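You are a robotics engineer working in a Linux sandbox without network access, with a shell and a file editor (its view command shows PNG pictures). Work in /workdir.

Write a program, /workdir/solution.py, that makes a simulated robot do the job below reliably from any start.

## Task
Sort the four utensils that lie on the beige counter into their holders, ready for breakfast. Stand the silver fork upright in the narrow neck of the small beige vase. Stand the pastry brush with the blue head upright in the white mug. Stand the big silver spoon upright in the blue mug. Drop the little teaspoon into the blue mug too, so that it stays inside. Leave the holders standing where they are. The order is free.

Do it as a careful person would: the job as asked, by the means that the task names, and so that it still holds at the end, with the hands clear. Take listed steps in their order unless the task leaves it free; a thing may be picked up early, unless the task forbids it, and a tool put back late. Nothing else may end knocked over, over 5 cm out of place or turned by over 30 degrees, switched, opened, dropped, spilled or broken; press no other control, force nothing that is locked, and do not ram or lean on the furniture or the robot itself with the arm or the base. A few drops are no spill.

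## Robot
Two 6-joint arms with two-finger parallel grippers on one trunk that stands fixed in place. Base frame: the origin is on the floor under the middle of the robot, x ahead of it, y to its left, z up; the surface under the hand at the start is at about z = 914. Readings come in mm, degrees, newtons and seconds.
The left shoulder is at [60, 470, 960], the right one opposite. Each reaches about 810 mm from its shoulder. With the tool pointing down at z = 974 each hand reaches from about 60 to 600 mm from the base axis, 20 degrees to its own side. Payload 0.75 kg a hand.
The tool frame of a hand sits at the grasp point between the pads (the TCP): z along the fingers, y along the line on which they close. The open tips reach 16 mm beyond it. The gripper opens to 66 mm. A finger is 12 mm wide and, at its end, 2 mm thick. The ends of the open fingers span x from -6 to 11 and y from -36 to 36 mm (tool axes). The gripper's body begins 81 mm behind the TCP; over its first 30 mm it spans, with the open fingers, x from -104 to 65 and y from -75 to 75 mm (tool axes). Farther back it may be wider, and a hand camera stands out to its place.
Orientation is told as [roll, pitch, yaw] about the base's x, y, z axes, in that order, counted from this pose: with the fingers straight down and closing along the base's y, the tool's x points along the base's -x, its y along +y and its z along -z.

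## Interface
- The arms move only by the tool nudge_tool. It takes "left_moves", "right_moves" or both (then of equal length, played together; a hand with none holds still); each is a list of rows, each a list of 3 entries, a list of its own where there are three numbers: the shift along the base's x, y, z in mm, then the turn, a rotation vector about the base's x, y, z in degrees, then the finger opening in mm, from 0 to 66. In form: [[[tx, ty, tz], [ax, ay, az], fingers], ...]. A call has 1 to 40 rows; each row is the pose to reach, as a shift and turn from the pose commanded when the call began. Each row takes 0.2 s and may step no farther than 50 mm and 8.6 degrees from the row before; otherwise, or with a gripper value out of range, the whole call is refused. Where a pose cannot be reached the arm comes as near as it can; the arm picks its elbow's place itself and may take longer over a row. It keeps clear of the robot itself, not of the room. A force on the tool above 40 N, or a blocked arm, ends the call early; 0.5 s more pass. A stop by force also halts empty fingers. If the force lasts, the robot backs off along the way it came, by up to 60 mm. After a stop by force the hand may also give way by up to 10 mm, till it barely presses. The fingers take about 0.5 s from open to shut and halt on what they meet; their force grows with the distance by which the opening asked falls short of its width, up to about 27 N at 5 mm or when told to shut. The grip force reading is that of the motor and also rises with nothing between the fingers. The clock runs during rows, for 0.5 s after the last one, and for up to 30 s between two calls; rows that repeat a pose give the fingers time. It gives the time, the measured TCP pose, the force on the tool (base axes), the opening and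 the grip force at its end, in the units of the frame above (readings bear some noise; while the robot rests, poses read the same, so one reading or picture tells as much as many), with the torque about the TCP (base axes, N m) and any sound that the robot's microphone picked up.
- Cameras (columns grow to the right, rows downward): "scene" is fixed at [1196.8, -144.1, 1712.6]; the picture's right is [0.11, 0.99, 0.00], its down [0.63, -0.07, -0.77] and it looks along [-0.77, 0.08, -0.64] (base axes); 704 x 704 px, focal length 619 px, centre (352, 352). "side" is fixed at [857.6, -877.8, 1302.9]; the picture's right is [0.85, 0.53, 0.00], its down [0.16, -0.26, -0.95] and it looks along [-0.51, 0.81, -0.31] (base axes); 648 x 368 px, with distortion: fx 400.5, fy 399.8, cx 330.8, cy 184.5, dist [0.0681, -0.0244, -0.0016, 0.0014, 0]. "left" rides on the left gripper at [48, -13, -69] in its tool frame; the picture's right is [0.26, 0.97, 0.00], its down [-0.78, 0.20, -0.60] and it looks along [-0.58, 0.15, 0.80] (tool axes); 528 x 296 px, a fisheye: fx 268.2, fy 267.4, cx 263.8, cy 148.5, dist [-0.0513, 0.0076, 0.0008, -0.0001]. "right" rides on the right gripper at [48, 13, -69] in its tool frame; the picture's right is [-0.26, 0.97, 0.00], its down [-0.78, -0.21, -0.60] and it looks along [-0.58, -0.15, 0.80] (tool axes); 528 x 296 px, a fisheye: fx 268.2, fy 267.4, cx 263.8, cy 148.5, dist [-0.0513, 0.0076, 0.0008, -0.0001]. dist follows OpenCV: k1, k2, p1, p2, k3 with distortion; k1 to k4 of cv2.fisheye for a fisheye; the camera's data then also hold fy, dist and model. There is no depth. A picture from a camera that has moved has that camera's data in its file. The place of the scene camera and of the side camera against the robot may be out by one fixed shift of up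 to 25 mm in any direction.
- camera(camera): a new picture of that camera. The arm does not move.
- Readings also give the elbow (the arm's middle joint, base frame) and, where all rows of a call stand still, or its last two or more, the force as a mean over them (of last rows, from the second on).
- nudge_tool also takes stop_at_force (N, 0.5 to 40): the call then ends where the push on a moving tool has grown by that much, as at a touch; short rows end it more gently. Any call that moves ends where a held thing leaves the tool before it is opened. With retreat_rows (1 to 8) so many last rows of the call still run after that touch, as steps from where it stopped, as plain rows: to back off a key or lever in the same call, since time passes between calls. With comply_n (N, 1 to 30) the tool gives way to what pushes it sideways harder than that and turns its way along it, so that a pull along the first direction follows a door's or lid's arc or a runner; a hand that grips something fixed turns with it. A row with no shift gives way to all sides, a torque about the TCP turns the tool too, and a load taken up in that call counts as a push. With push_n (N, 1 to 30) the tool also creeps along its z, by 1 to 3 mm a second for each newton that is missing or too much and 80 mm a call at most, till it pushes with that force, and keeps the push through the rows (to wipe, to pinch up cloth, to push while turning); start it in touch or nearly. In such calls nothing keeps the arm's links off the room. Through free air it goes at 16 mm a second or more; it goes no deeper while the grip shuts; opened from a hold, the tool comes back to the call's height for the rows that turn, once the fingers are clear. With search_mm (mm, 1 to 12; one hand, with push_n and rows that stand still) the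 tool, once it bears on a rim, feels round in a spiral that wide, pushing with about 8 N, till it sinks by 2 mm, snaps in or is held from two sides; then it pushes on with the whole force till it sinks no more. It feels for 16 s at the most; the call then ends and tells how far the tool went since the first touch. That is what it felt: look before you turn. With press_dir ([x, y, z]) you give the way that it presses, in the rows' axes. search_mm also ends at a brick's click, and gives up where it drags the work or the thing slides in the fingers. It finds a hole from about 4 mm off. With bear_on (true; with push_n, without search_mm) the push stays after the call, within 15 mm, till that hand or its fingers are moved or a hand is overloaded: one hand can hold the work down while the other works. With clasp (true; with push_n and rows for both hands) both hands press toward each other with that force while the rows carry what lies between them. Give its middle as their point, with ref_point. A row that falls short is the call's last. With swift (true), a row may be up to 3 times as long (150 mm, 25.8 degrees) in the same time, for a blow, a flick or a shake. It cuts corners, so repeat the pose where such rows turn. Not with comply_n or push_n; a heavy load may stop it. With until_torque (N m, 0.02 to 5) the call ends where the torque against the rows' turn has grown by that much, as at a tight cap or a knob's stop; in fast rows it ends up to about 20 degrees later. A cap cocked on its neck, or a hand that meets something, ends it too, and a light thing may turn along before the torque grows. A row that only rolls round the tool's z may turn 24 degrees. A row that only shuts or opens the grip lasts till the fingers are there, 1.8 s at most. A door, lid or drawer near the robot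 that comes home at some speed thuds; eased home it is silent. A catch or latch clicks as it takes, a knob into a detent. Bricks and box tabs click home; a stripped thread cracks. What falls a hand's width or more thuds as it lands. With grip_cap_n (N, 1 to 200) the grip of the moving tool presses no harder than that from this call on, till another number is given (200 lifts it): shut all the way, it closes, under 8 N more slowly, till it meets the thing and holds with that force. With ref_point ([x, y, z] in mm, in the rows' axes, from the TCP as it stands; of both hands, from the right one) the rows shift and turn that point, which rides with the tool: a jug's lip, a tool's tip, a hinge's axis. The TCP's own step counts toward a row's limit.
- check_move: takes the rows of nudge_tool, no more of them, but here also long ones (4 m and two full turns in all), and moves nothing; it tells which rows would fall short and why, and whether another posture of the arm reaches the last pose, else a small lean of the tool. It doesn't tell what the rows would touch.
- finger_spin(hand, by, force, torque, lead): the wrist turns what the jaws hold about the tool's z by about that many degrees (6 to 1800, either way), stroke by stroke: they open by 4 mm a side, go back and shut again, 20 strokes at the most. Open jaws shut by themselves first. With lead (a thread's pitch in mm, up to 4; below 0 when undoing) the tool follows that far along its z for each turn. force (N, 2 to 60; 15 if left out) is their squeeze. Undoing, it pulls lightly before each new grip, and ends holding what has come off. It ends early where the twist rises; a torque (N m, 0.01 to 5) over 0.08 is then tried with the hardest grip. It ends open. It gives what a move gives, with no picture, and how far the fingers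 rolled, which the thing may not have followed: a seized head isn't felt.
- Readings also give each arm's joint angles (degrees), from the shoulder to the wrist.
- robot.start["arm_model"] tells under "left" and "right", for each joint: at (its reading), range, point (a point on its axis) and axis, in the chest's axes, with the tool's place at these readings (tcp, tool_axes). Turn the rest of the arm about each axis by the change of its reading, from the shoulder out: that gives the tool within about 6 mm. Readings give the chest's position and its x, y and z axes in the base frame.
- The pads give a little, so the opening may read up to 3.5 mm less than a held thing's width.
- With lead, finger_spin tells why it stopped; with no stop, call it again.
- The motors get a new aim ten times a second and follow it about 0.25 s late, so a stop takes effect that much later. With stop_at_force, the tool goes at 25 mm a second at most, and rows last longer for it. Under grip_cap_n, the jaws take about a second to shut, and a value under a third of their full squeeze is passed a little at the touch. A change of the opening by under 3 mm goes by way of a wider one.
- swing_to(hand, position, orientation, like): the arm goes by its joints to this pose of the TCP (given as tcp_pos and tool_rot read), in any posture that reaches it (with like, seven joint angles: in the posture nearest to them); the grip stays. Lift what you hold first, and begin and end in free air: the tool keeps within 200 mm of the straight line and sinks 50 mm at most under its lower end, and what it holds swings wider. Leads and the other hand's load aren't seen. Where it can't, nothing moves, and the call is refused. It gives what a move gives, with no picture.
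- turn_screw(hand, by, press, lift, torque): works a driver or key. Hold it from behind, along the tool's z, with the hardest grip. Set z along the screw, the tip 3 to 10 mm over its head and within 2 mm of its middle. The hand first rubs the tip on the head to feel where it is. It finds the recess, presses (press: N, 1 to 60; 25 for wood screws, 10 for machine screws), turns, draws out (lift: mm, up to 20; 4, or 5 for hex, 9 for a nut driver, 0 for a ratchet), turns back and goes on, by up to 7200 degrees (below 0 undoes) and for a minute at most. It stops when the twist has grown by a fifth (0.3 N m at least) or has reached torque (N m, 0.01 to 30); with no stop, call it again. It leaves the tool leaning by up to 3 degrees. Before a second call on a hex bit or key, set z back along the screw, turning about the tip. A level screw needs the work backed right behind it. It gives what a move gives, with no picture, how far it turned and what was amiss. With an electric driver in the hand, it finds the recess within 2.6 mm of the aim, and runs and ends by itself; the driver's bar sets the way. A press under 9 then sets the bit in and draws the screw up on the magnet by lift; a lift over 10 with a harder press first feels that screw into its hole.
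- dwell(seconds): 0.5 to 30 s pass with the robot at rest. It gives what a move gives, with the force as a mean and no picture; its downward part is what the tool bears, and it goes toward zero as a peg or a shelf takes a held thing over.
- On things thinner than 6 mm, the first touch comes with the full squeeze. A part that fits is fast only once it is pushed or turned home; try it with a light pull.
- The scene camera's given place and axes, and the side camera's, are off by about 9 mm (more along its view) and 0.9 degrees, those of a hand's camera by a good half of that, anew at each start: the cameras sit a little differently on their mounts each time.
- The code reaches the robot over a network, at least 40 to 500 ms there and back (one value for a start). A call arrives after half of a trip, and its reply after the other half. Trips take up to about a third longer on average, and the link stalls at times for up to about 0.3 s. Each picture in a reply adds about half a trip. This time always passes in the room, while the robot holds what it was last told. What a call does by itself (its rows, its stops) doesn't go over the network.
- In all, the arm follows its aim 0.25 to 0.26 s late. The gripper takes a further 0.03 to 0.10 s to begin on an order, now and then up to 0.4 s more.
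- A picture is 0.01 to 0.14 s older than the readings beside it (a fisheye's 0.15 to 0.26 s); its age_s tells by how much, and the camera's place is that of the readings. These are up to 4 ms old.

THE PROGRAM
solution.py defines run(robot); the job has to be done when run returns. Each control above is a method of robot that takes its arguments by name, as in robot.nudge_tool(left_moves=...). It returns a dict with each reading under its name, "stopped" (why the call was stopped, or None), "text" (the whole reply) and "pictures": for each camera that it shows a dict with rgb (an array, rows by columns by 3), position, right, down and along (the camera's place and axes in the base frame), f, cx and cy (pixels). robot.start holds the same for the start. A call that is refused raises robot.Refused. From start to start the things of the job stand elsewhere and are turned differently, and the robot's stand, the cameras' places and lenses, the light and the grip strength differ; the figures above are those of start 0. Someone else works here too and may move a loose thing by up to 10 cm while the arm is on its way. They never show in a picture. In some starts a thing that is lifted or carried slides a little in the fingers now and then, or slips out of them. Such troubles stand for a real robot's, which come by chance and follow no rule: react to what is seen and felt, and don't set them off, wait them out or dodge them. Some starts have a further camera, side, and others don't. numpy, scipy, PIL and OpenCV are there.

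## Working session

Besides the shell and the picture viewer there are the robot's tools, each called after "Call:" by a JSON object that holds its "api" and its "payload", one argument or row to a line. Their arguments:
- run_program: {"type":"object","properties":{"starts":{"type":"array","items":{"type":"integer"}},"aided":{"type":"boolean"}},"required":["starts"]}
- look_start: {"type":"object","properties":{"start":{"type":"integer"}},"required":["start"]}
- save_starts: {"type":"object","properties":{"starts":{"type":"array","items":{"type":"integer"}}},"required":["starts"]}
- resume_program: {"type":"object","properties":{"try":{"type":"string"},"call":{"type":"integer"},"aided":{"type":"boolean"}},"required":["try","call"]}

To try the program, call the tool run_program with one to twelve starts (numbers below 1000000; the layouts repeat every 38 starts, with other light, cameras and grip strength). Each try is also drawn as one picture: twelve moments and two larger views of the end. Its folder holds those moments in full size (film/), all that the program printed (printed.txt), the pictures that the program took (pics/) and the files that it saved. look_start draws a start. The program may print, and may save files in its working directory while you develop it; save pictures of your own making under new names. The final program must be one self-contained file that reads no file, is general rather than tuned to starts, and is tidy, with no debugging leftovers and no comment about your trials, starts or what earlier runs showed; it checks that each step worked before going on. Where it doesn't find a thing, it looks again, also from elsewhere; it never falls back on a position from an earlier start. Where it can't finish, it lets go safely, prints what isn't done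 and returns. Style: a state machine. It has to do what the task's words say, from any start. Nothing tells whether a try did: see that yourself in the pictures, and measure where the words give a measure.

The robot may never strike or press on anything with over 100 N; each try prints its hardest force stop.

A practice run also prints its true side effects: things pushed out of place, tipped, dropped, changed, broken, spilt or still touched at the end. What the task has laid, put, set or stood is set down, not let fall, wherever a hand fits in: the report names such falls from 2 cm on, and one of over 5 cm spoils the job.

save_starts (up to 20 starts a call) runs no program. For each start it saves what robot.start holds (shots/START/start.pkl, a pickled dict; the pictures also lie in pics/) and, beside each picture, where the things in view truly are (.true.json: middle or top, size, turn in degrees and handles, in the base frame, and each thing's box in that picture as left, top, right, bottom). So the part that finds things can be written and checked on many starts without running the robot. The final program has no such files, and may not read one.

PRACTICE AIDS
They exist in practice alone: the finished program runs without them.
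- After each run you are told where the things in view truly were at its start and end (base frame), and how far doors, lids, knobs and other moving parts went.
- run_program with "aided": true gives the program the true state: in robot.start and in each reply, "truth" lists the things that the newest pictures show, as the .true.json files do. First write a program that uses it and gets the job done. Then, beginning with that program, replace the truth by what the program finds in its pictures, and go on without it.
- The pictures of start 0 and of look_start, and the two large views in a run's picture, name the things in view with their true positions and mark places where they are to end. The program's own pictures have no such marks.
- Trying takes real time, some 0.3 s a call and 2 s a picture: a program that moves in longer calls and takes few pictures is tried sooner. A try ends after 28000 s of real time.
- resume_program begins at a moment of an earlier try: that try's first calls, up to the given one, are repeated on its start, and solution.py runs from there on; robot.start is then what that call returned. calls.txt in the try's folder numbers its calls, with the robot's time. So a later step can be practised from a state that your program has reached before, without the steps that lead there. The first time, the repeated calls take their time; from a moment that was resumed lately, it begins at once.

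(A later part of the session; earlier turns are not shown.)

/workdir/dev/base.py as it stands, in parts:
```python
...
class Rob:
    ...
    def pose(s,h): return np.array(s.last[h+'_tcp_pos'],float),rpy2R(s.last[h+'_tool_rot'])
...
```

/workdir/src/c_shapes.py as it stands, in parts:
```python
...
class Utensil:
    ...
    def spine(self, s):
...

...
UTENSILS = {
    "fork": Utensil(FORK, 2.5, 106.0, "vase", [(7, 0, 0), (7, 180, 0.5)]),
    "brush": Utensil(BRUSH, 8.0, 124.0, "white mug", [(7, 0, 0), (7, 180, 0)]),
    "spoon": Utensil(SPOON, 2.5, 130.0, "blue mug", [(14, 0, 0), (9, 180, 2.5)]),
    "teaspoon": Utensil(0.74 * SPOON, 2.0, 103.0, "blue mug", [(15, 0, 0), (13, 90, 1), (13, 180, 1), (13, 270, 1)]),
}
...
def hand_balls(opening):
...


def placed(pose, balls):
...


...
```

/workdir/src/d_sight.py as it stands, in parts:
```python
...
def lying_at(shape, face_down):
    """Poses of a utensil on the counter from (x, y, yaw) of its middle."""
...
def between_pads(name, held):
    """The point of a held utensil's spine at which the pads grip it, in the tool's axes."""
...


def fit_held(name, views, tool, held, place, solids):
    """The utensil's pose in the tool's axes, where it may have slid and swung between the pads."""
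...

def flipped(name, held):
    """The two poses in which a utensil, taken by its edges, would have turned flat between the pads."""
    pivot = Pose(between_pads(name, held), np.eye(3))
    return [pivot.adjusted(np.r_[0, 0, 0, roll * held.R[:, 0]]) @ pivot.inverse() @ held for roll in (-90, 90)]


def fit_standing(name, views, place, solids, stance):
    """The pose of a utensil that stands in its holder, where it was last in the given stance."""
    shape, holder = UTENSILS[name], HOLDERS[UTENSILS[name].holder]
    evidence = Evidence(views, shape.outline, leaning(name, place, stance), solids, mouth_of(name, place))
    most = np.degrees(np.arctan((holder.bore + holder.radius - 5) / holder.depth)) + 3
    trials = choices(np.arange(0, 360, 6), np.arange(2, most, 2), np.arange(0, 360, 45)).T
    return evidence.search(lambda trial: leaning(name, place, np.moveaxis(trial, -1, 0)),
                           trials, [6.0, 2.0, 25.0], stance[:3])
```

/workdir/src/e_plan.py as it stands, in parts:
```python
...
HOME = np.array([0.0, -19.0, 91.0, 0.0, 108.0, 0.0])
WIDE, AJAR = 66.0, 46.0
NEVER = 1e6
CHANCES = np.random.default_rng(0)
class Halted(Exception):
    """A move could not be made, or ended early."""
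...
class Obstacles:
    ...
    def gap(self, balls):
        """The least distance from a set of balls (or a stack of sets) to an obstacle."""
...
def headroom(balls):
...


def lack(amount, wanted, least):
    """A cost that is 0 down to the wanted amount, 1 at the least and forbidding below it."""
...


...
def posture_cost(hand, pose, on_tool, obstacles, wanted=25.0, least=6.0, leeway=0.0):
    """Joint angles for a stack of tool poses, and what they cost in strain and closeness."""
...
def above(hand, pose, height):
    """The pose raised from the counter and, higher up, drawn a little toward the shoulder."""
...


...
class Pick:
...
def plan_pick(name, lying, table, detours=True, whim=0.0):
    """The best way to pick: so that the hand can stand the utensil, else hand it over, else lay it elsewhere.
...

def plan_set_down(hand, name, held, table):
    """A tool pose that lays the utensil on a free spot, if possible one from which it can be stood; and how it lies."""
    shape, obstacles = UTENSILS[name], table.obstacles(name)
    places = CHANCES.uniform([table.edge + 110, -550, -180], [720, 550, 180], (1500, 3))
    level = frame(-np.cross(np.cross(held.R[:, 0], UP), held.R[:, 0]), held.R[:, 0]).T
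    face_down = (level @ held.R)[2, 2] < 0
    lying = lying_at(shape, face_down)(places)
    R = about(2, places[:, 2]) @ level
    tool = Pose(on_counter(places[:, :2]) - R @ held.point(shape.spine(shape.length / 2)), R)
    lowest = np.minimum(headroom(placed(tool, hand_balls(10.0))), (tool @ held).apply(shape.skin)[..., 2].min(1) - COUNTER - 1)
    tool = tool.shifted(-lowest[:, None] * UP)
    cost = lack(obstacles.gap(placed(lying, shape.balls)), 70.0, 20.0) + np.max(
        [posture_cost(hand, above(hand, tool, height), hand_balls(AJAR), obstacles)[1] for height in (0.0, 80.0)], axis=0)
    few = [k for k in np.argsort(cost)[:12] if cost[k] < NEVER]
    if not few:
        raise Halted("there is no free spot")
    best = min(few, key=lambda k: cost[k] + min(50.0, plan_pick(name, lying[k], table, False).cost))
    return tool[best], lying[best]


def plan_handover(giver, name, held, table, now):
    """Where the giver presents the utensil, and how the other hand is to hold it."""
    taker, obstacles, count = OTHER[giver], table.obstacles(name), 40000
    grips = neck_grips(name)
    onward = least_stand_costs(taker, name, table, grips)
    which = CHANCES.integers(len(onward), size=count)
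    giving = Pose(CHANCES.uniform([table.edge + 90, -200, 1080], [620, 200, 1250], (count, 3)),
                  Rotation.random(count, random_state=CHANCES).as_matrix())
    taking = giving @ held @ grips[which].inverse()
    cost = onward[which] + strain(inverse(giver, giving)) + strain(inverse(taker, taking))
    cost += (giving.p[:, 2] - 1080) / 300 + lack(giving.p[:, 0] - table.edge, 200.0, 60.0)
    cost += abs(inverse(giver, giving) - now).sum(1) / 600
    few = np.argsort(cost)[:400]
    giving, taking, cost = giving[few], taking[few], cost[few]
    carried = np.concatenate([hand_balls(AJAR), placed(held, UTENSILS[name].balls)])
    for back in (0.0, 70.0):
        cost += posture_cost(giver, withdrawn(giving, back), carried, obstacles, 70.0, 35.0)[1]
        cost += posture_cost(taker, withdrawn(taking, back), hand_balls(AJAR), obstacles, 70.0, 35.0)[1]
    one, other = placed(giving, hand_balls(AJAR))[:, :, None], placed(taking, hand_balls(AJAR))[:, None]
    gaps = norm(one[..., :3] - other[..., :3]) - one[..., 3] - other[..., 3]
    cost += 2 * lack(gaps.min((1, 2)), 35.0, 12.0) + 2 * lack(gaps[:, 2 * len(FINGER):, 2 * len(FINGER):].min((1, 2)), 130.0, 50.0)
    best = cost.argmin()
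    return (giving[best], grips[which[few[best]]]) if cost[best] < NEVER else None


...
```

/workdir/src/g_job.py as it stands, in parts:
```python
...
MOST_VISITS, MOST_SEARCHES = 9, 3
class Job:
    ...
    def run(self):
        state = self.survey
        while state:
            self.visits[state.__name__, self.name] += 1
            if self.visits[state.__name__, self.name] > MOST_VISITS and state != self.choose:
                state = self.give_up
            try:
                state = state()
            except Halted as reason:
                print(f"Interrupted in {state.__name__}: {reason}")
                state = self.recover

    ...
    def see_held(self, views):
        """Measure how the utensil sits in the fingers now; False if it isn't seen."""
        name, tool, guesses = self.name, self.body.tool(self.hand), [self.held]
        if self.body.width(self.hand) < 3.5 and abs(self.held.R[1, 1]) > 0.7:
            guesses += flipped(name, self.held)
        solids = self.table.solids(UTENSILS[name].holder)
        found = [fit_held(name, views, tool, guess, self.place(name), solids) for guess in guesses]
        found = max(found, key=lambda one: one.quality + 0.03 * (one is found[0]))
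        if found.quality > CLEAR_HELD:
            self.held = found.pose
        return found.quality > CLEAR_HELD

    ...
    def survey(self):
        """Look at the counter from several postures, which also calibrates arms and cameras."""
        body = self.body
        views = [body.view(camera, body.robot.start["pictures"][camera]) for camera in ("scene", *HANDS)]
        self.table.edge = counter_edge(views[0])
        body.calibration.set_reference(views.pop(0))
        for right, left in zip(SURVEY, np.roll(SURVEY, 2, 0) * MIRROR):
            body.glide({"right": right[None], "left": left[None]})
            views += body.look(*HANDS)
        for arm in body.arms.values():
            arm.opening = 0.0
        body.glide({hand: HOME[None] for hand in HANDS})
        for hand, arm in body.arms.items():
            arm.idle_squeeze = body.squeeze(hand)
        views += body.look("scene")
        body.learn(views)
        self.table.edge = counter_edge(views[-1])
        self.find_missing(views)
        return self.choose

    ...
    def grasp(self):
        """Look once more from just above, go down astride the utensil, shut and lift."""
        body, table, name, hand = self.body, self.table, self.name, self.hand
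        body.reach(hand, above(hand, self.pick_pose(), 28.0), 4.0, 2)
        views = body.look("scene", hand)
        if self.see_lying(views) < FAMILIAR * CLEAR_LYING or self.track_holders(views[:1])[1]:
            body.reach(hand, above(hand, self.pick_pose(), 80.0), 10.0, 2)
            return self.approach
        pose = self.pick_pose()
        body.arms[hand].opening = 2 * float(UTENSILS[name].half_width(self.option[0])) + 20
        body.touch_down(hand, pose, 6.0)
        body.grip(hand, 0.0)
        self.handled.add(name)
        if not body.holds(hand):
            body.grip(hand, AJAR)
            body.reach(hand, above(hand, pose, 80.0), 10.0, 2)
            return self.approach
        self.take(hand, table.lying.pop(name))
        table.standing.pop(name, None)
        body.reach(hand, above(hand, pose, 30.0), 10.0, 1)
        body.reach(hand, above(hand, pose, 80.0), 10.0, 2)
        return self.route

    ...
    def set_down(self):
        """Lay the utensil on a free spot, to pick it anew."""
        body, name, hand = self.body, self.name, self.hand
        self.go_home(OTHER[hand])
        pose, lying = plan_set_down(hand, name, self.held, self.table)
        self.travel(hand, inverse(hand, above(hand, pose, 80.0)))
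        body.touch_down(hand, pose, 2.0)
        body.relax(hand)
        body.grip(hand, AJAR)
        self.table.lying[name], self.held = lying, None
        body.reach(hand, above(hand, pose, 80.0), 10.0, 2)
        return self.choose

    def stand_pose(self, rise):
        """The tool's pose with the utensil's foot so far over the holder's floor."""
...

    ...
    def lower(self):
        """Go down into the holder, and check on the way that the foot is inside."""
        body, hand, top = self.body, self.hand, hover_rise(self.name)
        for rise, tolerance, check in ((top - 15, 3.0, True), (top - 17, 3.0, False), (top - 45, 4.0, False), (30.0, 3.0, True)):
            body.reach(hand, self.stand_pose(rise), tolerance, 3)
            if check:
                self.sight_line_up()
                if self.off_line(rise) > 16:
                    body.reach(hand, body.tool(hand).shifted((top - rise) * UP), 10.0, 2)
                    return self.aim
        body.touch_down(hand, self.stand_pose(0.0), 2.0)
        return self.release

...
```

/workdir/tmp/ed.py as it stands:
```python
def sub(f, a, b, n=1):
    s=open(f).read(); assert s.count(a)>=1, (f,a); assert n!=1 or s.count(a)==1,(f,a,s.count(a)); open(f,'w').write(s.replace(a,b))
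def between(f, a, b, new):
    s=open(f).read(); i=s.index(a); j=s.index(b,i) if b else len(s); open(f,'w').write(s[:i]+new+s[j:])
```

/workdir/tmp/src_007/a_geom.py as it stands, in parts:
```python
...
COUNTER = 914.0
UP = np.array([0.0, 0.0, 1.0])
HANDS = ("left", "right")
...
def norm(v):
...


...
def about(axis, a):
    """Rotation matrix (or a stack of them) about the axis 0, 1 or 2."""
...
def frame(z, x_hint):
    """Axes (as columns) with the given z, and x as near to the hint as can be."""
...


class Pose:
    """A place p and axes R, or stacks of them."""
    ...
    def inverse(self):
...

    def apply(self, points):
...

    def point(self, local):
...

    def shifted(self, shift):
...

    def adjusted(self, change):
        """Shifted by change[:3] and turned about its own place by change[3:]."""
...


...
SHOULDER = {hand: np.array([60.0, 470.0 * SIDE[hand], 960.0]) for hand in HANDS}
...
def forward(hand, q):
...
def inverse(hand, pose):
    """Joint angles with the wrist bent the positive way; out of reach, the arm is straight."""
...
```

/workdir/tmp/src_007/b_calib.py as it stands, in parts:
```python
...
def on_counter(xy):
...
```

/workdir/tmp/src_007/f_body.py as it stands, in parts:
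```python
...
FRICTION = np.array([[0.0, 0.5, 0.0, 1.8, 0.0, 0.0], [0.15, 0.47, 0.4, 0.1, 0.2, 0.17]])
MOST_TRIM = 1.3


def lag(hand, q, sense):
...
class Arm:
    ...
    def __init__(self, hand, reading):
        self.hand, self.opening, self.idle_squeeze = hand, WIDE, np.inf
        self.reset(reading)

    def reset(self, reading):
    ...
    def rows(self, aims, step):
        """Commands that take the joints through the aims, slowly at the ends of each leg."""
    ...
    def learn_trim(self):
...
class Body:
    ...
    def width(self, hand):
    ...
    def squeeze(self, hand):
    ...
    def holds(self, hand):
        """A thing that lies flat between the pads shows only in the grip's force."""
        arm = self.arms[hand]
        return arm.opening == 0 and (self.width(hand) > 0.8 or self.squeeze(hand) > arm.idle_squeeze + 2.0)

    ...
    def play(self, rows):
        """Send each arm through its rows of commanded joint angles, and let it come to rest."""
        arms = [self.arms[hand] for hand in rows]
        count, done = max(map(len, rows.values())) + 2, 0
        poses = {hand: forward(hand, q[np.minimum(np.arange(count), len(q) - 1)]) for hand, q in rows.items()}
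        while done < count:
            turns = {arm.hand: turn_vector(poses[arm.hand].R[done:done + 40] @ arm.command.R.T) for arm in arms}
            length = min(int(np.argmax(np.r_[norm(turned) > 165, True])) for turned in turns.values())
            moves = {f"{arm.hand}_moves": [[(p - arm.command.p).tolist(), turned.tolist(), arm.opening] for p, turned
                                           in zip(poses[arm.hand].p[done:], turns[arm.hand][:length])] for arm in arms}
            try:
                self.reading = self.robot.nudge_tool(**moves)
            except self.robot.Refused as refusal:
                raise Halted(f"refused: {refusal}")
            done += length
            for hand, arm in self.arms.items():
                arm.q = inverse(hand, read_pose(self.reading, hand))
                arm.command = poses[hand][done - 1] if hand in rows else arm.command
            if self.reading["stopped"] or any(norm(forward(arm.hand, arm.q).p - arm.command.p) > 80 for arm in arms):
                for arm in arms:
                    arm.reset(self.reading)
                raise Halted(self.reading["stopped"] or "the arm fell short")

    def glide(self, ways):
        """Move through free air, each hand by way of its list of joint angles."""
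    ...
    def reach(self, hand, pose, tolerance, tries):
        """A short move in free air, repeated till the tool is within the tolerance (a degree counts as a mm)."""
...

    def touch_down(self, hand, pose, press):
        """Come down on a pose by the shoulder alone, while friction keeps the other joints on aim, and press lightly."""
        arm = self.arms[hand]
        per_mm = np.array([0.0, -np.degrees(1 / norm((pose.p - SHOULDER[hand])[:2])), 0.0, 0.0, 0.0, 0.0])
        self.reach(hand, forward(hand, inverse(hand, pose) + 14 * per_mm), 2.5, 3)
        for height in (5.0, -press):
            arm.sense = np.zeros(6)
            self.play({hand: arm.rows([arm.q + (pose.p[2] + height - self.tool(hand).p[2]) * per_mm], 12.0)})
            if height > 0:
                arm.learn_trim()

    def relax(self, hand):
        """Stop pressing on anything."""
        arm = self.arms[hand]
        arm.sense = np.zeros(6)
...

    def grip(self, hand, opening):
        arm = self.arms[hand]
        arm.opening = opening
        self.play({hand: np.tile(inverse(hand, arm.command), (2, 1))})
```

```bash
cd /workdir && PYTHONPATH=tmp python - <<'P'
from ed import *
f='src/f_body.py'
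sub(f,"self.hand, self.opening, self.idle_squeeze = hand, WIDE, np.inf","self.hand, self.opening, self.full_squeeze = hand, WIDE, np.inf")
sub(f,"self.squeeze(hand) > arm.idle_squeeze + 2.0)","self.squeeze(hand) > 0.86 * arm.full_squeeze)")
sub(f,"""                    arm.reset(self.reading)
""","""                    arm.reset(self.reading)
                    if "left the tool" in str(self.reading["stopped"]):
                        arm.full_squeeze = np.inf
""")
between(f,"    def touch_down(self","    def relax",'''    def touch_down(self, hand, pose, press=0.0):
        """Come down on a pose by the shoulder alone, while friction keeps the other joints on aim; press in newtons."""
        arm, lever = self.arms[hand], norm((pose.p - SHOULDER[hand])[:2])
        per_mm = np.array([0.0, -np.degrees(1 / lever), 0.0, 0.0, 0.0, 0.0])
        self.reach(hand, forward(hand, inverse(hand, pose) + 14 * per_mm), 2.5, 3)
        for height in (5.0, -2.0 - press * lever ** 2 / SHOULDER_STIFFNESS):
            arm.sense = np.zeros(6)
            self.play({hand: arm.rows([arm.q + (pose.p[2] + height - self.tool(hand).p[2]) * per_mm], 12.0)})
            if height > 0:
                arm.learn_trim()

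''')
sub(f,"MOST_TRIM = 1.3\n","MOST_TRIM = 1.3\nSHOULDER_STIFFNESS = 1.9e5  # N mm per radian\n")
between(f,"    def grip(self",None,'''    def grip(self, hand, opening):
        arm = self.arms[hand]
        arm.opening = opening
        self.play({hand: np.tile(inverse(hand, arm.command), (2, 1))})
        if self.width(hand) > 0.8:
            arm.full_squeeze = np.inf if opening else self.squeeze(hand)
''')
f='src/d_sight.py'
between(f,"def flipped(","def fit_standing",'''def rolled(name, held, roll):
    """A held utensil's pose, turned about its length between the pads."""
    pivot = Pose(between_pads(name, held), np.eye(3))
    return pivot.adjusted(np.r_[0, 0, 0, roll * held.R[:, 0]]) @ pivot.inverse() @ held


''')
f='src/e_plan.py'
between(f,"def plan_set_down","def plan_handover",'''def plan_set_down(hand, name, held, table):
    """A tool pose that lays the utensil on a free spot, if possible one from which it can be stood; and how it lies."""
    shape, obstacles, count = UTENSILS[name], table.obstacles(name), 4000
    places = CHANCES.uniform([table.edge + 110, -550, -180], [720, 550, 180], (count, 3))
    level = frame(-np.cross(np.cross(held.R[:, 0], UP), held.R[:, 0]), held.R[:, 0]).T
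    lying = lying_at(shape, (level @ held.R)[2, 2] < 0)(places)
    R = about(2, places[:, 2]) @ about(1, CHANCES.choice([-40, -20, 0, 0, 0, 20, 40], count)) @ level
    middle = held.point(shape.spine(shape.length / 2))
    tool = Pose(on_counter(places[:, :2]) - R @ middle, R)
    lowest = np.minimum(headroom(placed(tool, hand_balls(10.0))), (tool @ held).apply(shape.skin)[..., 2].min(1) - COUNTER)
    tool = tool.shifted((1 - lowest[:, None]) * UP)
    cost = lack(obstacles.gap(placed(lying, shape.balls)), 70.0, 20.0) + (lowest / 15) ** 2
    cost += np.max([posture_cost(hand, above(hand, tool, height), hand_balls(AJAR), obstacles)[1] for height in (0, 80)], 0)
    few = [k for k in np.argsort(cost)[:12] if cost[k] < NEVER]
    if not few:
        raise Halted("there is no free spot")
    best = min(few, key=lambda k: cost[k] + min(8.0, plan_pick(name, lying[k], table, False).cost))
    return tool[best], lying[best]


''')
f='src/g_job.py'
sub(f,'''        for arm in body.arms.values():
            arm.opening = 0.0
        body.glide({hand: HOME[None] for hand in HANDS})
        for hand, arm in body.arms.items():
            arm.idle_squeeze = body.squeeze(hand)
''','''        body.glide({hand: HOME[None] for hand in HANDS})
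''')
between(f,'        name, tool, guesses = self.name','        found = max(found, key=','''        name, tool, rolls = self.name, self.body.tool(self.hand), [0]
        if self.body.width(self.hand) < 3.5 and abs(self.held.R[1, 1]) > 0.7:
            rolls += [-90, 90]
        if self.visits["grasp", name] > 1:
            rolls += [180]
        place, solids = self.place(name), self.table.solids(UTENSILS[name].holder)
        found = [fit_held(name, views, tool, rolled(name, self.held, roll), place, solids) for roll in rolls]
''')
sub(f,"one.quality + 0.03 * (one is found[0])","one.quality + 0.05 * (one is found[0])")
sub(f,"body.touch_down(hand, pose, 6.0)","body.touch_down(hand, pose, 2.2 + abs(self.option[2]) / 8)")
sub(f,"body.touch_down(hand, pose, 2.0)","body.touch_down(hand, pose)")
sub(f,"body.touch_down(hand, self.stand_pose(0.0), 2.0)","body.touch_down(hand, self.stand_pose(0.0))")
sub(f,"        table.standing.pop(name, None)\n","        table.standing.pop(name, None)\n        self.searches[name] = 0\n")
sub(f,"> MOST_VISITS and state != self.choose:","> MOST_VISITS and state not in (self.choose, self.search):")
P
./build.sh && cat > tmp/dry.sh <<'P'
python tmp/fake.py "$@" > tmp/o1.txt; grep -E "=====|plan |Interr|Not done|Trace|Error|HAND_OVER|SET_DOWN|RELEASE" tmp/o1.txt | sed -e 's/np.float64//; s/Pick(cost=//; s/, hand=/ /; s/, option=array//; s/\(\.[0-9]\)[0-9]*/\1/g; s/\[[0-9]*\] t=.*cpu=[0-9]* //; s/RELEASE [a-z]* [a-z]*/>/; s/HAND_OVER.*/HAND/; s/[.,]* \+/ /g' | tr -d "()'" | paste -sd' ' | sed 's/=====/\n/g; s/ plan//g; s/right/R/g; s/left/L/g; s/\.\]/]/g' | cut -c1-330
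P
time bash tmp/dry.sh $(seq 0 19)
```

```text
1903 solution.py

 0  fork 0.4 R[106 10 0 0] > [240 7 0 0]  brush 2.6 R[124 40 -7 180] > [250 7 0 0]  spoon 4.8 L[ 80 -20 0 180] HAND > [60 14 0 0]  teaspoon 2.1 L[103 20 0 0] > [200 15 0 0] 
 1  fork 5.4 R[ 56 0 0 180] HAND > [110 7 180 0.5]  brush 0.4 R[124 40 0 180] > [120 7 180 0]  spoon 0.9 L[130 40 7 180] > [110 14 0 0]  teaspoon 2.8 L[103 20 0 180] > [280 13 270 1] 
 2  fork 5.4 R[ 56 0 0 180] HAND > [300 7 0 0]  brush 0.1 R[124 30 0 180] > [100 7 180 0]  spoon 4.8 L[ 80 -20 0 0] HAND > [200 9 180 2.5]  teaspoon 1.8 L[103 20 0 0] > [60 15 0 0] 
 3  fork 0.4 R[106 10 0 0] > [250 7 0 0]  brush 0.0 R[124 10 0 180] > [110 7 180 0]  spoon 4.8 L[ 80 -20 0 0] HAND > [210 9 180 2.5]  teaspoon 2.4 L[103 20 0 180] > [30 13 90 1] 
 4  fork 5.4 R[ 56 0 0 180] HAND > [120 7 180 0.5]  brush 1.4 R[118 -10 7 0] > [170 7 0 0]  spoon 0.0 L[130 20 0 180] > [100 14 0 0]  teaspoon 2.8 L[103 10 0 0] > [210 15 0 0] 
 5  fork 0.4 R[106 10 0 0] > [240 7 0 0]  brush 0.0 R[124 10 0 0] > [160 7 0 0]  spoon 0.4 L[130 30 0 180] > [90 14 0 0]  teaspoon 2.7 L[103 20 0 0] > [200 15 0 0] 
 6  fork 0.4 R[106 -10 0 0] > [270 7 0 0]  brush 0.0 R[124 0 0 0] > [290 7 0 0]  spoon 0.6 L[130 40 0 180] > [100 14 0 0]  teaspoon 2.9 L[103 20 0 180] > [260 13 270 1] 
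 7  fork 5.5 R[56 20 0 0] HAND SET_DOWN fork R None  fork 5.4 R[ 56 0 0 180]  fork 5.7 R[56 10 0 0] HAND > [350 7 0 0]  brush 0.6 L[124 40 0 180] > [140 7 0 0]  spoon 0.0 L[130 20 0 180] > [90 14 0 0]  teaspoon 2.8 L[103 20 0 180] > [270 13 270 1] 
 8  fork 0.4 R[106 10 0 0] > [260 7 0 0]  brush 0.5 R[124 -10 0 0] > [160 7 0 0]  spoon 0.0 L[130 20 0 180] > [90 14 0 0]  teaspoon 2.4 L[103 20 0 0] > [210 15 0 0] 
 9  fork 5.4 R[ 56 0 0 180] HAND > [310 7 0 0]  brush 0.0 R[124 10 0 0] > [260 7 0 0]  spoon 0.1 L[130 0 0 0] > [80 14 0 0]  teaspoon 2.2 L[103 20 0 0] > [210 15 0 0] 
 10  fork 0.4 R[106 -10 0 0] > [250 7 0 0]  brush 0.1 R[124 30 0 180] > [270 7 0 0]  spoon 0.0 L[130 0 0 0] > [100 14 0 0]  teaspoon 3.3 L[103 20 0 180] > [240 13 270 1] 
 11  fork 5.4 R[ 56 0 0 180] HAND > [350 7 0 0]  brush 2.1 R[112 -10 7 0] > [170 7 0 0]  spoon 3.0 L[130 20 13 180] > [100 14 0 0]  teaspoon 2.9 L[103 20 0 180] > [260 13 270 1] 
 12  fork 0.4 R[106 -10 0 0] > [280 7 0 0]  brush 0.0 R[124 0 0 0] > [290 7 0 0]  spoon 0.0 L[130 0 0 0] > [70 14 0 0]  teaspoon 2.2 L[103 20 0 0] > [210 15 0 0] 
 13  fork 0.4 R[106 0 0 0] > [240 7 0 0]  brush 0.1 R[118 20 0 180] > [300 7 0 0]  spoon 5.2 L[ 80 -10 0 0] HAND > [30 14 0 0]  teaspoon 1.8 L[103 20 0 0] > [190 15 0 0] 
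 14  fork 0.4 R[106 10 0 0] > [260 7 0 0]  brush 3.9 R[124 30 13 180] > [330 7 180 0]  spoon 0.2 L[124 0 0 0] > [200 14 0 0]  teaspoon 2.4 L[103 0 0 0] > [60 15 0 0] 
 15  fork 0.5 R[106 20 0 180] > [190 7 0 0]  brush 0.0 R[124 -10 0 0] > [290 7 0 0]  spoon 1.6 L[130 -10 -7 0] > [180 14 0 0]  teaspoon 2.3 L[103 20 0 0] > [50 15 0 0] 
 16  fork 0.5 R[106 20 0 180] > [260 7 0 0]  brush 0.0 R[124 0 0 0] > [270 7 0 0]  spoon 1.6 L[124 0 -13 0] > [90 14 0 0]  teaspoon 3.1 L[103 10 0 0] > [190 15 0 0] 
 17  fork 0.5 R[106 0 0 0] > [240 7 0 0]  brush 0.1 R[124 30 0 180] > [280 7 0 0]  spoon 0.0 L[130 0 0 0] > [80 14 0 0]  teaspoon 2.2 L[103 20 0 0] > [210 15 0 0] 
 18  fork 0.4 R[106 -10 0 0] > [240 7 0 0]  brush 0.1 R[124 30 0 180] > [120 7 180 0]  spoon 0.9 L[124 0 -7 0] > [210 14 0 0]  teaspoon 2.4 L[103 0 0 0] > [70 15 0 0] 
 19  fork 0.4 R[106 -10 0 0] > [250 7 0 0]  brush 0.1 R[124 30 0 0] > [270 7 0 0]  spoon 0.0 L[130 10 0 0] > [90 14 0 0]  teaspoon 2.9 L[103 20 0 180] > [250 13 270 1]
real	4m10.735s
user	4m5.431s
sys	0m2.595s
```

```bash
cd /workdir && wc -l solution.py src/*.py | tail -9 && grep -n "full_squeeze" src/*.py | wc -l && awk '/===== 7/,/===== 8/' tmp/o1.txt | head -40 | cut -c1-160 && sed -n '/^def plan_handover/,/^def plan_look/p' src/e_plan.py
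```

```text
  1903 solution.py
   246 src/a_geom.py
   131 src/b_calib.py
   142 src/c_shapes.py
   343 src/d_sight.py
   305 src/e_plan.py
   190 src/f_body.py
   452 src/g_job.py
  3712 total
4
===== 7
[0] t=0 real=90 cpu=90 SURVEY None None None
   [2] glide r vias 0 to [  46.   30.   38.  -59.   96. -147.] err [ 1.08 -0.19 -4.  ]
   [2] glide l vias 0 to [  1.   9.  56. -41.  87. -94.] err [  7.52  -1.99 -11.54]
   [4] glide r vias 0 to [25. 28. 37. 45. 66. 78.] err [-0.17 -0.16 -0.11]
   [4] glide l vias 0 to [  -9.  -14.  107.  -60.   59. -117.] err [-3.86 -1.16  2.19]
   [7] glide r vias 0 to [ 38.  11.  62.  10.  47. 131.] err [ 0.04 -0.14 -0.2 ]
   [7] glide l vias 0 to [-46.  30.  38.  59.  96. 147.] err [-2.21 -0.66  1.06]
   [9] glide r vias 0 to [-1.  9. 56. 41. 87. 94.] err [-0.11  0.12 -0.25]
   [9] glide l vias 0 to [-25.  28.  37. -45.  66. -78.] err [-1.97 -0.39  1.56]
   [10] glide r vias 0 to [  9. -14. 107.  60.  59. 117.] err [ 0.15  0.06 -0.48]
   [10] glide l vias 0 to [ -38.   11.   62.  -10.   47. -131.] err [-1.45 -0.27  1.08]
   [11] glide l vias 0 to [  0. -19.  91.   0. 108.   0.] err [-1.11 -0.42  0.45]
   [11] glide r vias 0 to [  0. -19.  91.   0. 108.   0.] err [ 0.11  0.08 -0.47]
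[11] t=50 real=90 cpu=90 CHOOSE None None None
   plan fork Pick(cost=np.float64(5.518905276366715), hand='right', option=array([56., 20.,  0.,  0.]))
[11] t=50 real=90 cpu=90 APPROACH fork right [56. 20.  0.  0.]
   [12] glide r vias 1 to [ 26.  39.  42. -20.  97. -96.] err [-0.16 -3.18 -0.58]
   [12] lying q=0.70
[12] t=56 real=91 cpu=91 GRASP fork right [56. 20.  0.  0.]
   [13] reach r [ 586.02 -295.5   959.44] err [1.34 0.59 0.05] 0.4 F 0 w 46.0
   [13] lying q=0.70
   [14] reach r [ 586.51 -295.27  945.34] err [-0.14  0.21  0.21] 0.1 F 0 w 28.3
   [16] reach r [ 586.02 -295.5   931.44] err [-1.34  2.8  -5.5 ] 0.6 F 0 w 28.3
   [17] grip r 0 -> 5.0/20.0 F 0 z 925.9
   [18] reach r [ 586.02 -295.5   961.44] err [-0.93  2.69  0.45] 0.3 F 0 w 5.0
   [19] reach r [ 574.15 -299.44 1011.44] err [ 0.02 -0.2   0.16] 0.1 F 0 w 5.0
[19] t=68 real=91 cpu=91 ROUTE fork right None
[19] t=68 real=91 cpu=91 HAND_OVER fork right None
[19] t=68 real=92 cpu=92 SET_DOWN fork right None
   [20] glide r vias 0 to [ 14.  27.  63.  17. 100.  59.] err [ 0.2   0.51 -0.14]
   [21] reach r [ 497.73 -299.01  944.2 ] err [ 0.41 -0.89 -0.31] 0.1 F 0 w 5.0
   [23] reach r [ 497.08 -299.18  930.29] err [ 0.29 -0.92 -1.96] 0.3 F 0 w 5.0
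   [25] grip r 46 -> 46.0/20.0 F 0 z 928.3
   [26] reach r [ 485.43 -303.73 1010.29] err [-0.29  0.45  0.31] 0.1 F 0 w 46.0
[26] t=83 real=93 cpu=94 CHOOSE fork right None
   plan fork Pick(cost=np.float64(5.493193402284121), hand='right', option=array([ 56.,   0.,   0., 180.]))
[26] t=83 real=94 cpu=94 APPROACH fork right [ 56.   0.   0. 180.]
   [28] glide r vias 0 to [  22.   19.   74.    0.   87. -114.] err [ 0.17  0.43 -0.11]
   [28] lying q=0.70
def plan_handover(giver, name, held, table, now):
    """Where the giver presents the utensil, and how the other hand is to hold it."""
    taker, obstacles, count = OTHER[giver], table.obstacles(name), 40000
    grips = neck_grips(name)
    onward = least_stand_costs(taker, name, table, grips)
    which = CHANCES.integers(len(onward), size=count)
    giving = Pose(CHANCES.uniform([table.edge + 90, -200, 1080], [620, 200, 1250], (count, 3)),
                  Rotation.random(count, random_state=CHANCES).as_matrix())
    taking = giving @ held @ grips[which].inverse()
    cost = onward[which] + strain(inverse(giver, giving)) + strain(inverse(taker, taking))
    cost += (giving.p[:, 2] - 1080) / 300 + lack(giving.p[:, 0] - table.edge, 200.0, 60.0)
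    cost += abs(inverse(giver, giving) - now).sum(1) / 600
    few = np.argsort(cost)[:400]
    giving, taking, cost = giving[few], taking[few], cost[few]
    carried = np.concatenate([hand_balls(AJAR), placed(held, UTENSILS[name].balls)])
    for back in (0.0, 70.0):
        cost += posture_cost(giver, withdrawn(giving, back), carried, obstacles, 70.0, 35.0)[1]
        cost += posture_cost(taker, withdrawn(taking, back), hand_balls(AJAR), obstacles, 70.0, 35.0)[1]
    one, other = placed(giving, hand_balls(AJAR))[:, :, None], placed(taking, hand_balls(AJAR))[:, None]
    gaps = norm(one[..., :3] - other[..., :3]) - one[..., 3] - other[..., 3]
    cost += 2 * lack(gaps.min((1, 2)), 35.0, 12.0) + 2 * lack(gaps[:, 2 * len(FINGER):, 2 * len(FINGER):].min((1, 2)), 130.0, 50.0)
    best = cost.argmin()
    return (giving[best], grips[which[few[best]]]) if cost[best] < NEVER else None


def plan_look(hand, camera_on_tool, targets, obstacles, dislike):
```

```bash
cd /workdir && ls && wc -l src/* && cat build.sh && cat src/e_plan*
```

```text
build.sh
dev
pics
runs
shots
solution.py
src
start0
tmp
  246 src/a_geom.py
  131 src/b_calib.py
  142 src/c_shapes.py
  343 src/d_sight.py
  305 src/e_plan.py
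  190 src/f_body.py
  452 src/g_job.py
 1809 total
#!/bin/bash
cd /workdir
cat src/[a-z]_*.py > solution.py
[ "$1" = final ] || cat dev/debug.py $1 >> solution.py
python -c "import ast;ast.parse(open('solution.py').read())" && wc -l solution.py


# ------------------------------------------------------------------ planning

LOWEST = np.array([-100.0, -60.0, 26.0, -166.0, 17.0, -166.0])
HIGHEST = np.array([100.0, 66.0, 150.0, 166.0, 118.0, 166.0])
HOME = np.array([0.0, -19.0, 91.0, 0.0, 108.0, 0.0])
WIDE, AJAR = 66.0, 46.0
NEVER = 1e6
CHANCES = np.random.default_rng(0)


class Halted(Exception):
    """A move could not be made, or ended early."""


@dataclass
class Table:
    """What is known of the things on the counter."""
    edge: float = 0.0
    holders: dict = field(default_factory=dict)
    handles: dict = field(default_factory=dict)
    lying: dict = field(default_factory=dict)
    standing: dict = field(default_factory=dict)

    def solids(self, *but):
        """Convex pieces that make up the holders and what stands in them."""
        solids = [place + np.r_[HOLDERS[name].body, HOLDERS[name].rim[0]]
                  for name, place in self.holders.items() if name not in but]
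        for name, pose in self.standing.items():
            skin = UTENSILS[name].skin
            solids += [pose.apply(skin[abs(skin[:, 0] - middle) < 32])
                       for middle in np.arange(80, UTENSILS[name].length + 15, 45) if name not in but]
        return solids

    def has_room(self, name, place):
        """Whether a holder could stand there, beside the others."""
        return all(norm(place - self.holders[other]) > HOLDERS[name].radius + HOLDERS[other].radius - 8
                   for other in self.holders if other != name)

    def obstacles(self, but=None, robot=()):
        posts = [(0.0, 0.0, 40.0, 2000.0)] + [(*place[:2], radius, COUNTER + top) for name, place in self.holders.items()
                                              for radius, top in HOLDERS[name].posts]
        balls = [placed(Pose(self.holders[name], about(2, yaw)), HANDLE) for name, yaw in self.handles.items()]
        balls += [placed(pose, UTENSILS[name].balls)
                  for name, pose in [*self.lying.items(), *self.standing.items()] if name != but]
        return Obstacles(np.array(posts), np.concatenate(balls + list(robot) + [[[0.0, 0.0, 0.0, 0.0]]]))


@dataclass
class Obstacles:
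    posts: np.ndarray
    balls: np.ndarray

    def gap(self, balls):
        """The least distance from a set of balls (or a stack of sets) to an obstacle."""
        flat, gaps = balls.reshape(-1, 4), []
        for some in np.array_split(flat, 1 + len(flat) // 5000):
            aside = cdist(some[:, :2], self.posts[:, :2]) - self.posts[:, 2]
            over = some[:, 2:3] - self.posts[:, 3]
            to_posts = np.hypot(np.maximum(aside, 0), np.maximum(over, 0)) + np.minimum(np.maximum(aside, over), 0)
            to_balls = cdist(some[:, :3], self.balls[:, :3]) - self.balls[:, 3]
            gaps.append(np.c_[to_posts, to_balls].min(1) - some[:, 3])
        return np.concatenate(gaps).reshape(balls.shape[:-1]).min(-1)


def headroom(balls):
    return (balls[..., 2] - balls[..., 3]).min(-1) - COUNTER


def lack(amount, wanted, least):
    """A cost that is 0 down to the wanted amount, 1 at the least and forbidding below it."""
    return np.where(amount < least, NEVER, np.clip((wanted - amount) / (wanted - least), 0, None) ** 2)


def strain(q, leeway=0.0):
    """The cost of postures near the joints' limits, the full stretch or the wrist's singularity."""
    return lack(np.minimum(q - LOWEST, HIGHEST - q).min(-1), 16.0, -leeway)


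def posture_cost(hand, pose, on_tool, obstacles, wanted=25.0, least=6.0, leeway=0.0):
    """Joint angles for a stack of tool poses, and what they cost in strain and closeness."""
    q = inverse(hand, pose)
    cost = strain(q, leeway)
    usable = cost < NEVER
    if usable.any():
        balls = np.concatenate([placed(pose[usable], on_tool), arm_balls(hand, q[usable])], -2)
        cost[usable] += 3 * lack(obstacles.gap(balls), wanted, least - leeway)
        cost[usable] += lack(headroom(balls[:, 2 * len(FINGER):]), 20.0, 5.0)
    return q, cost


def slanted(tilt, roll, facing):
    """A tool's axes in a utensil's: pointing at its face, tilted toward its foot, rolled about its length."""
    return about(0, roll) @ about(1, tilt) @ about(2, facing) @ TOOL_DOWN


def pick_poses(name, lying, options):
    """Tool poses with the fingertips on the counter, shut on the utensil."""
    shape, (station, tilt, roll, facing) = UTENSILS[name], options
    R = about(2, bearing(lying.R[:, 0])) @ slanted(tilt, roll, facing)
    spine = lying.apply(shape.spine(station))
    x, y, z = np.moveaxis(R[..., 2, :], -1, 0)
    height = 16.3 * -z + np.maximum(6.2 * x, -10.3 * x) + (shape.half_width(station) + 2) * abs(y)
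    return Pose(spine + R[..., 2] * ((COUNTER + height - spine[..., 2]) / z)[..., None], R)


def above(hand, pose, height):
    """The pose raised from the counter and, higher up, drawn a little toward the shoulder."""
    return pose.shifted(height * UP + 0.25 * max(0.0, height - 30) * unit((SHOULDER[hand] - pose.p) * [1, 1, 0]))


def pick_costs(hand, name, lying, options, obstacles, leeway=0.0):
    poses, (station, tilt, roll, _) = pick_poses(name, lying, options), options
    cost = np.max([posture_cost(hand, above(hand, poses, height), hand_balls(AJAR), obstacles, 22.0, 4.0, leeway)[1]
                   for height in (0.0, 30.0, 80.0)], axis=0)
    raised_finger = 2 * UTENSILS[name].half_width(station) * sind(roll)
    return poses, cost + (roll / 12) ** 2 + (raised_finger / 3.5) ** 2 + (tilt / 50) ** 4


def stand_poses(name, place, held, stances, rise=0.0):
    """Tool poses that stand the utensil as it is held, and how much higher than asked the rim keeps the fingers."""
    holder, grip = HOLDERS[UTENSILS[name].holder], held.inverse()
    gap = 1.5 + min(rise / 30, 1.0) * (3.5 + holder.bore / 4)
    tool = leaning(name, place, stances, gap, rise) @ Pose(grip.p[..., None, :], grip.R[..., None, :, :])
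    drop = np.maximum(COUNTER + holder.height + 21 - tool.p[..., 2], 0)
    return tool.shifted(drop[..., None] * UP), drop


def hover_rise(name):
    holder = HOLDERS[UTENSILS[name].holder]
    return holder.height - holder.floor + 22.0


def withdrawn(pose, distance):
    return pose.shifted(-distance * pose.R[..., 2])


def backed_off(pose, distance):
    return pose.shifted(distance * (0.2 * UP - unit(pose.R[..., 2] * [1, 1, 0.6])))


def all_stances(name):
    return np.array([(azimuth, *stance) for azimuth in range(0, 360, 10) for stance in UTENSILS[name].stances], float).T


def stand_costs(hand, name, table, held, stances, leeway=0.0):
    """What each stance costs, for one way of holding the utensil or for a stack of them."""
    place, obstacles, top = table.holders[UTENSILS[name].holder], table.obstacles(name), hover_rise(name)
    poses, drop = stand_poses(name, place, held, stances)
    flat = Pose(poses.p.reshape(-1, 3), poses.R.reshape(-1, 3, 3))
    stages = (flat, flat.shifted(top / 2 * UP), flat.shifted(top * UP), backed_off(flat, 50.0))
    cost = np.max([posture_cost(hand, stage, hand_balls(AJAR), obstacles, 22.0, 5.0, leeway)[1] for stage in stages], 0)
    own = np.concatenate([placed(leaning(name, place, stances, 1.5, rise), UTENSILS[name].balls)
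                          for rise in (0, 30, 60)], 1)
    crowding = np.clip(1 - Obstacles(obstacles.posts[:1], obstacles.balls).gap(own) / 14, 0, 2) ** 2
    falling = lack(-drop, 0.0, (-40.0 if name == "teaspoon" else -13.0) - leeway)
    return cost.reshape(drop.shape) + stances[3] + crowding + falling


def least_stand_costs(hand, name, table, held):
    return stand_costs(hand, name, table, held, all_stances(name)).min(-1)


def neck_grips(name):
    """Ways to take a utensil in the air by its neck, as poses of the utensil in the tool's axes."""
    tilt, roll, facing = choices((0, 10, 20, 30, 40), (0, 180), (0, 180))
    shape = UTENSILS[name]
    return Pose(np.tile(shape.spine(shape.neck), (len(tilt), 1)), slanted(tilt, roll, facing)).inverse()


@dataclass
class Pick:
    cost: float
    hand: str
    option: np.ndarray


def plan_pick(name, lying, table, detours=True, whim=0.0):
    """The best way to pick: so that the hand can stand the utensil, else hand it over, else lay it elsewhere.

    With some whim, it is one of the nearly best ways.
    """
    neck, obstacles = UTENSILS[name].neck, table.obstacles(name)
    routes = [((neck - 12, neck - 6, neck), lambda hand, held: least_stand_costs(hand, name, table, held))]
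    if detours:
        routes += [((neck - 58, neck - 50), lambda hand, held: 4 + least_stand_costs(OTHER[hand], name, table, neck_grips(name)).min()),
                   (np.linspace(20, neck, 6), lambda hand, held: 12.0)]
    best = Pick(NEVER, "", np.zeros(4))
    for stations, onward in routes:
        options = choices(stations, np.arange(-40, 46, 10), (-20, -13, -7, 0, 7, 13, 20), (0, 180))
        for hand in HANDS:
            poses, cost = pick_costs(hand, name, lying, options, obstacles)
            cost += (neck - options[0]) / 60 + CHANCES.uniform(0, whim, len(cost))
            few = np.argsort(cost)[:min(80, (cost < best.cost).sum())]
            if len(few):
                total = cost[few] + onward(hand, poses[few].inverse() @ lying)
                if total.min() < best.cost:
                    best = Pick(total.min(), hand, options[:, few[total.argmin()]])
        if best.cost < 4:
            break
    return best


def plan_set_down(hand, name, held, table):
    """A tool pose that lays the utensil on a free spot, if possible one from which it can be stood; and how it lies."""
    shape, obstacles, count = UTENSILS[name], table.obstacles(name), 4000
    places = CHANCES.uniform([table.edge + 110, -550, -180], [720, 550, 180], (count, 3))
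    level = frame(-np.cross(np.cross(held.R[:, 0], UP), held.R[:, 0]), held.R[:, 0]).T
    lying = lying_at(shape, (level @ held.R)[2, 2] < 0)(places)
    R = about(2, places[:, 2]) @ about(1, CHANCES.choice([-40, -20, 0, 0, 0, 20, 40], count)) @ level
    middle = held.point(shape.spine(shape.length / 2))
    tool = Pose(on_counter(places[:, :2]) - R @ middle, R)
    lowest = np.minimum(headroom(placed(tool, hand_balls(10.0))), (tool @ held).apply(shape.skin)[..., 2].min(1) - COUNTER)
    tool = tool.shifted((1 - lowest[:, None]) * UP)
    cost = lack(obstacles.gap(placed(lying, shape.balls)), 70.0, 20.0) + (lowest / 15) ** 2
    cost += np.max([posture_cost(hand, above(hand, tool, height), hand_balls(AJAR), obstacles)[1] for height in (0, 80)], 0)
    few = [k for k in np.argsort(cost)[:12] if cost[k] < NEVER]
    if not few:
        raise Halted("there is no free spot")
    best = min(few, key=lambda k: cost[k] + min(8.0, plan_pick(name, lying[k], table, False).cost))
    return tool[best], lying[best]


def plan_handover(giver, name, held, table, now):
    """Where the giver presents the utensil, and how the other hand is to hold it."""
    taker, obstacles, count = OTHER[giver], table.obstacles(name), 40000
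    grips = neck_grips(name)
    onward = least_stand_costs(taker, name, table, grips)
    which = CHANCES.integers(len(onward), size=count)
    giving = Pose(CHANCES.uniform([table.edge + 90, -200, 1080], [620, 200, 1250], (count, 3)),
                  Rotation.random(count, random_state=CHANCES).as_matrix())
    taking = giving @ held @ grips[which].inverse()
    cost = onward[which] + strain(inverse(giver, giving)) + strain(inverse(taker, taking))
    cost += (giving.p[:, 2] - 1080) / 300 + lack(giving.p[:, 0] - table.edge, 200.0, 60.0)
    cost += abs(inverse(giver, giving) - now).sum(1) / 600
    few = np.argsort(cost)[:400]
    giving, taking, cost = giving[few], taking[few], cost[few]
    carried = np.concatenate([hand_balls(AJAR), placed(held, UTENSILS[name].balls)])
    for back in (0.0, 70.0):
        cost += posture_cost(giver, withdrawn(giving, back), carried, obstacles, 70.0, 35.0)[1]
        cost += posture_cost(taker, withdrawn(taking, back), hand_balls(AJAR), obstacles, 70.0, 35.0)[1]
    one, other = placed(giving, hand_balls(AJAR))[:, :, None], placed(taking, hand_balls(AJAR))[:, None]
    gaps = norm(one[..., :3] - other[..., :3]) - one[..., 3] - other[..., 3]
    cost += 2 * lack(gaps.min((1, 2)), 35.0, 12.0) + 2 * lack(gaps[:, 2 * len(FINGER):, 2 * len(FINGER):].min((1, 2)), 130.0, 50.0)
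    best = cost.argmin()
    return (giving[best], grips[which[few[best]]]) if cost[best] < NEVER else None


def plan_look(hand, camera_on_tool, targets, obstacles, dislike):
    """Joint angles from which the hand's camera sees the targets; dislike(direction, distance) rates viewpoints."""
    count, middle = 3000, targets.mean(0)
    azimuth, elevation, distance, roll = CHANCES.uniform([-180, 12, 200, -25], [180, 85, 520, 25], (count, 4)).T
    outward = cosd(elevation)[:, None] * heading(azimuth) + sind(elevation)[:, None] * UP
    axes = frame(-outward, heading(azimuth + 90)) @ about(2, roll + 180 * (np.arange(count) % 2))
    camera = Pose(middle + distance[:, None] * outward, axes)
    tool = camera @ camera_on_tool.inverse()
    cost = dislike(outward, distance) + strain(inverse(hand, tool))
    few = np.argsort(cost)[:300]
    q, closeness = posture_cost(hand, tool[few], hand_balls(WIDE), obstacles, 80.0, 40.0)
    cost = cost[few] + closeness + lack(headroom(placed(tool[few], hand_balls(WIDE))), 90.0, 50.0)
    for target in targets:
        line = target + unit(camera.p[few] - target)[:, None] * np.linspace(50, distance[few], 20).T[..., None]
        cost += 1.5 * (obstacles.gap(np.concatenate([line, np.zeros_like(line[..., :1])], -1)) < 3)
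    return q[cost.argmin()] if cost.min() < NEVER else None


def plan_path(hand, start, goal, on_tool, obstacles, edge):
    """Joint angles to pass through on a clear way, preferably with the hand beyond x = edge; None if there is none."""
    ends = np.array([start, goal])
    tools = forward(hand, ends)
    inward = unit((SHOULDER[hand] - tools.p) * [1, 1, 0])
    nodes = [ends] + [inverse(hand, tools.shifted(up * UP + back * inward))
                      for up in (0, 50, 110, 180) for back in (0, 60, 150) if up or back]
    share = CHANCES.uniform(0, 1, (40, 1))
    nodes = np.concatenate(nodes + [start + share * (goal - start) + CHANCES.normal([0, -15, 0, 0, 0, 0], [12, 15, 20, 20, 20, 20], (40, 6))])
    nodes = nodes[(strain(nodes) < NEVER) | (np.arange(len(nodes)) < 2)]

    def gaps(q):
        balls = robot_balls(hand, q, on_tool)
        return np.minimum(obstacles.gap(balls), headroom(balls))

    def trouble(a, b):
        q = np.linspace(a, b, 8 + int(abs(b - a) @ [0.5, 0.5, 0.4, 0.15, 0.2, 0.1]))
        places, gap = forward(hand, q).p, gaps(q)
        allowed = (at_ends - 2 + 0.3 * cdist(places, tools.p)).min(1)
        if (gap < np.minimum(allowed - 12, 10)).any():
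            return NEVER
        return 25 * np.maximum(np.minimum(allowed, 45) - gap, 0).max() + 2 * np.maximum(edge - places[:, 0], 0).max()

    at_ends, tried = gaps(ends), set()
    lengths = 25 + norm((nodes[:, None] - nodes) * [3, 3, 2, 1, 1, 0.7])
    while True:
        total, before = dijkstra(lengths, indices=0, return_predecessors=True)
        if total[1] >= NEVER:
            return None
        way = [1]
        while way[0]:
            way.insert(0, before[way[0]])
        untried = [leg for leg in zip(way, way[1:]) if leg not in tried]
        if not untried:
            return nodes[way[1:]]
        for a, b in untried:
            lengths[a, b] = lengths[b, a] = lengths[a, b] + trouble(nodes[a], nodes[b])
            tried |= {(a, b), (b, a)}
```

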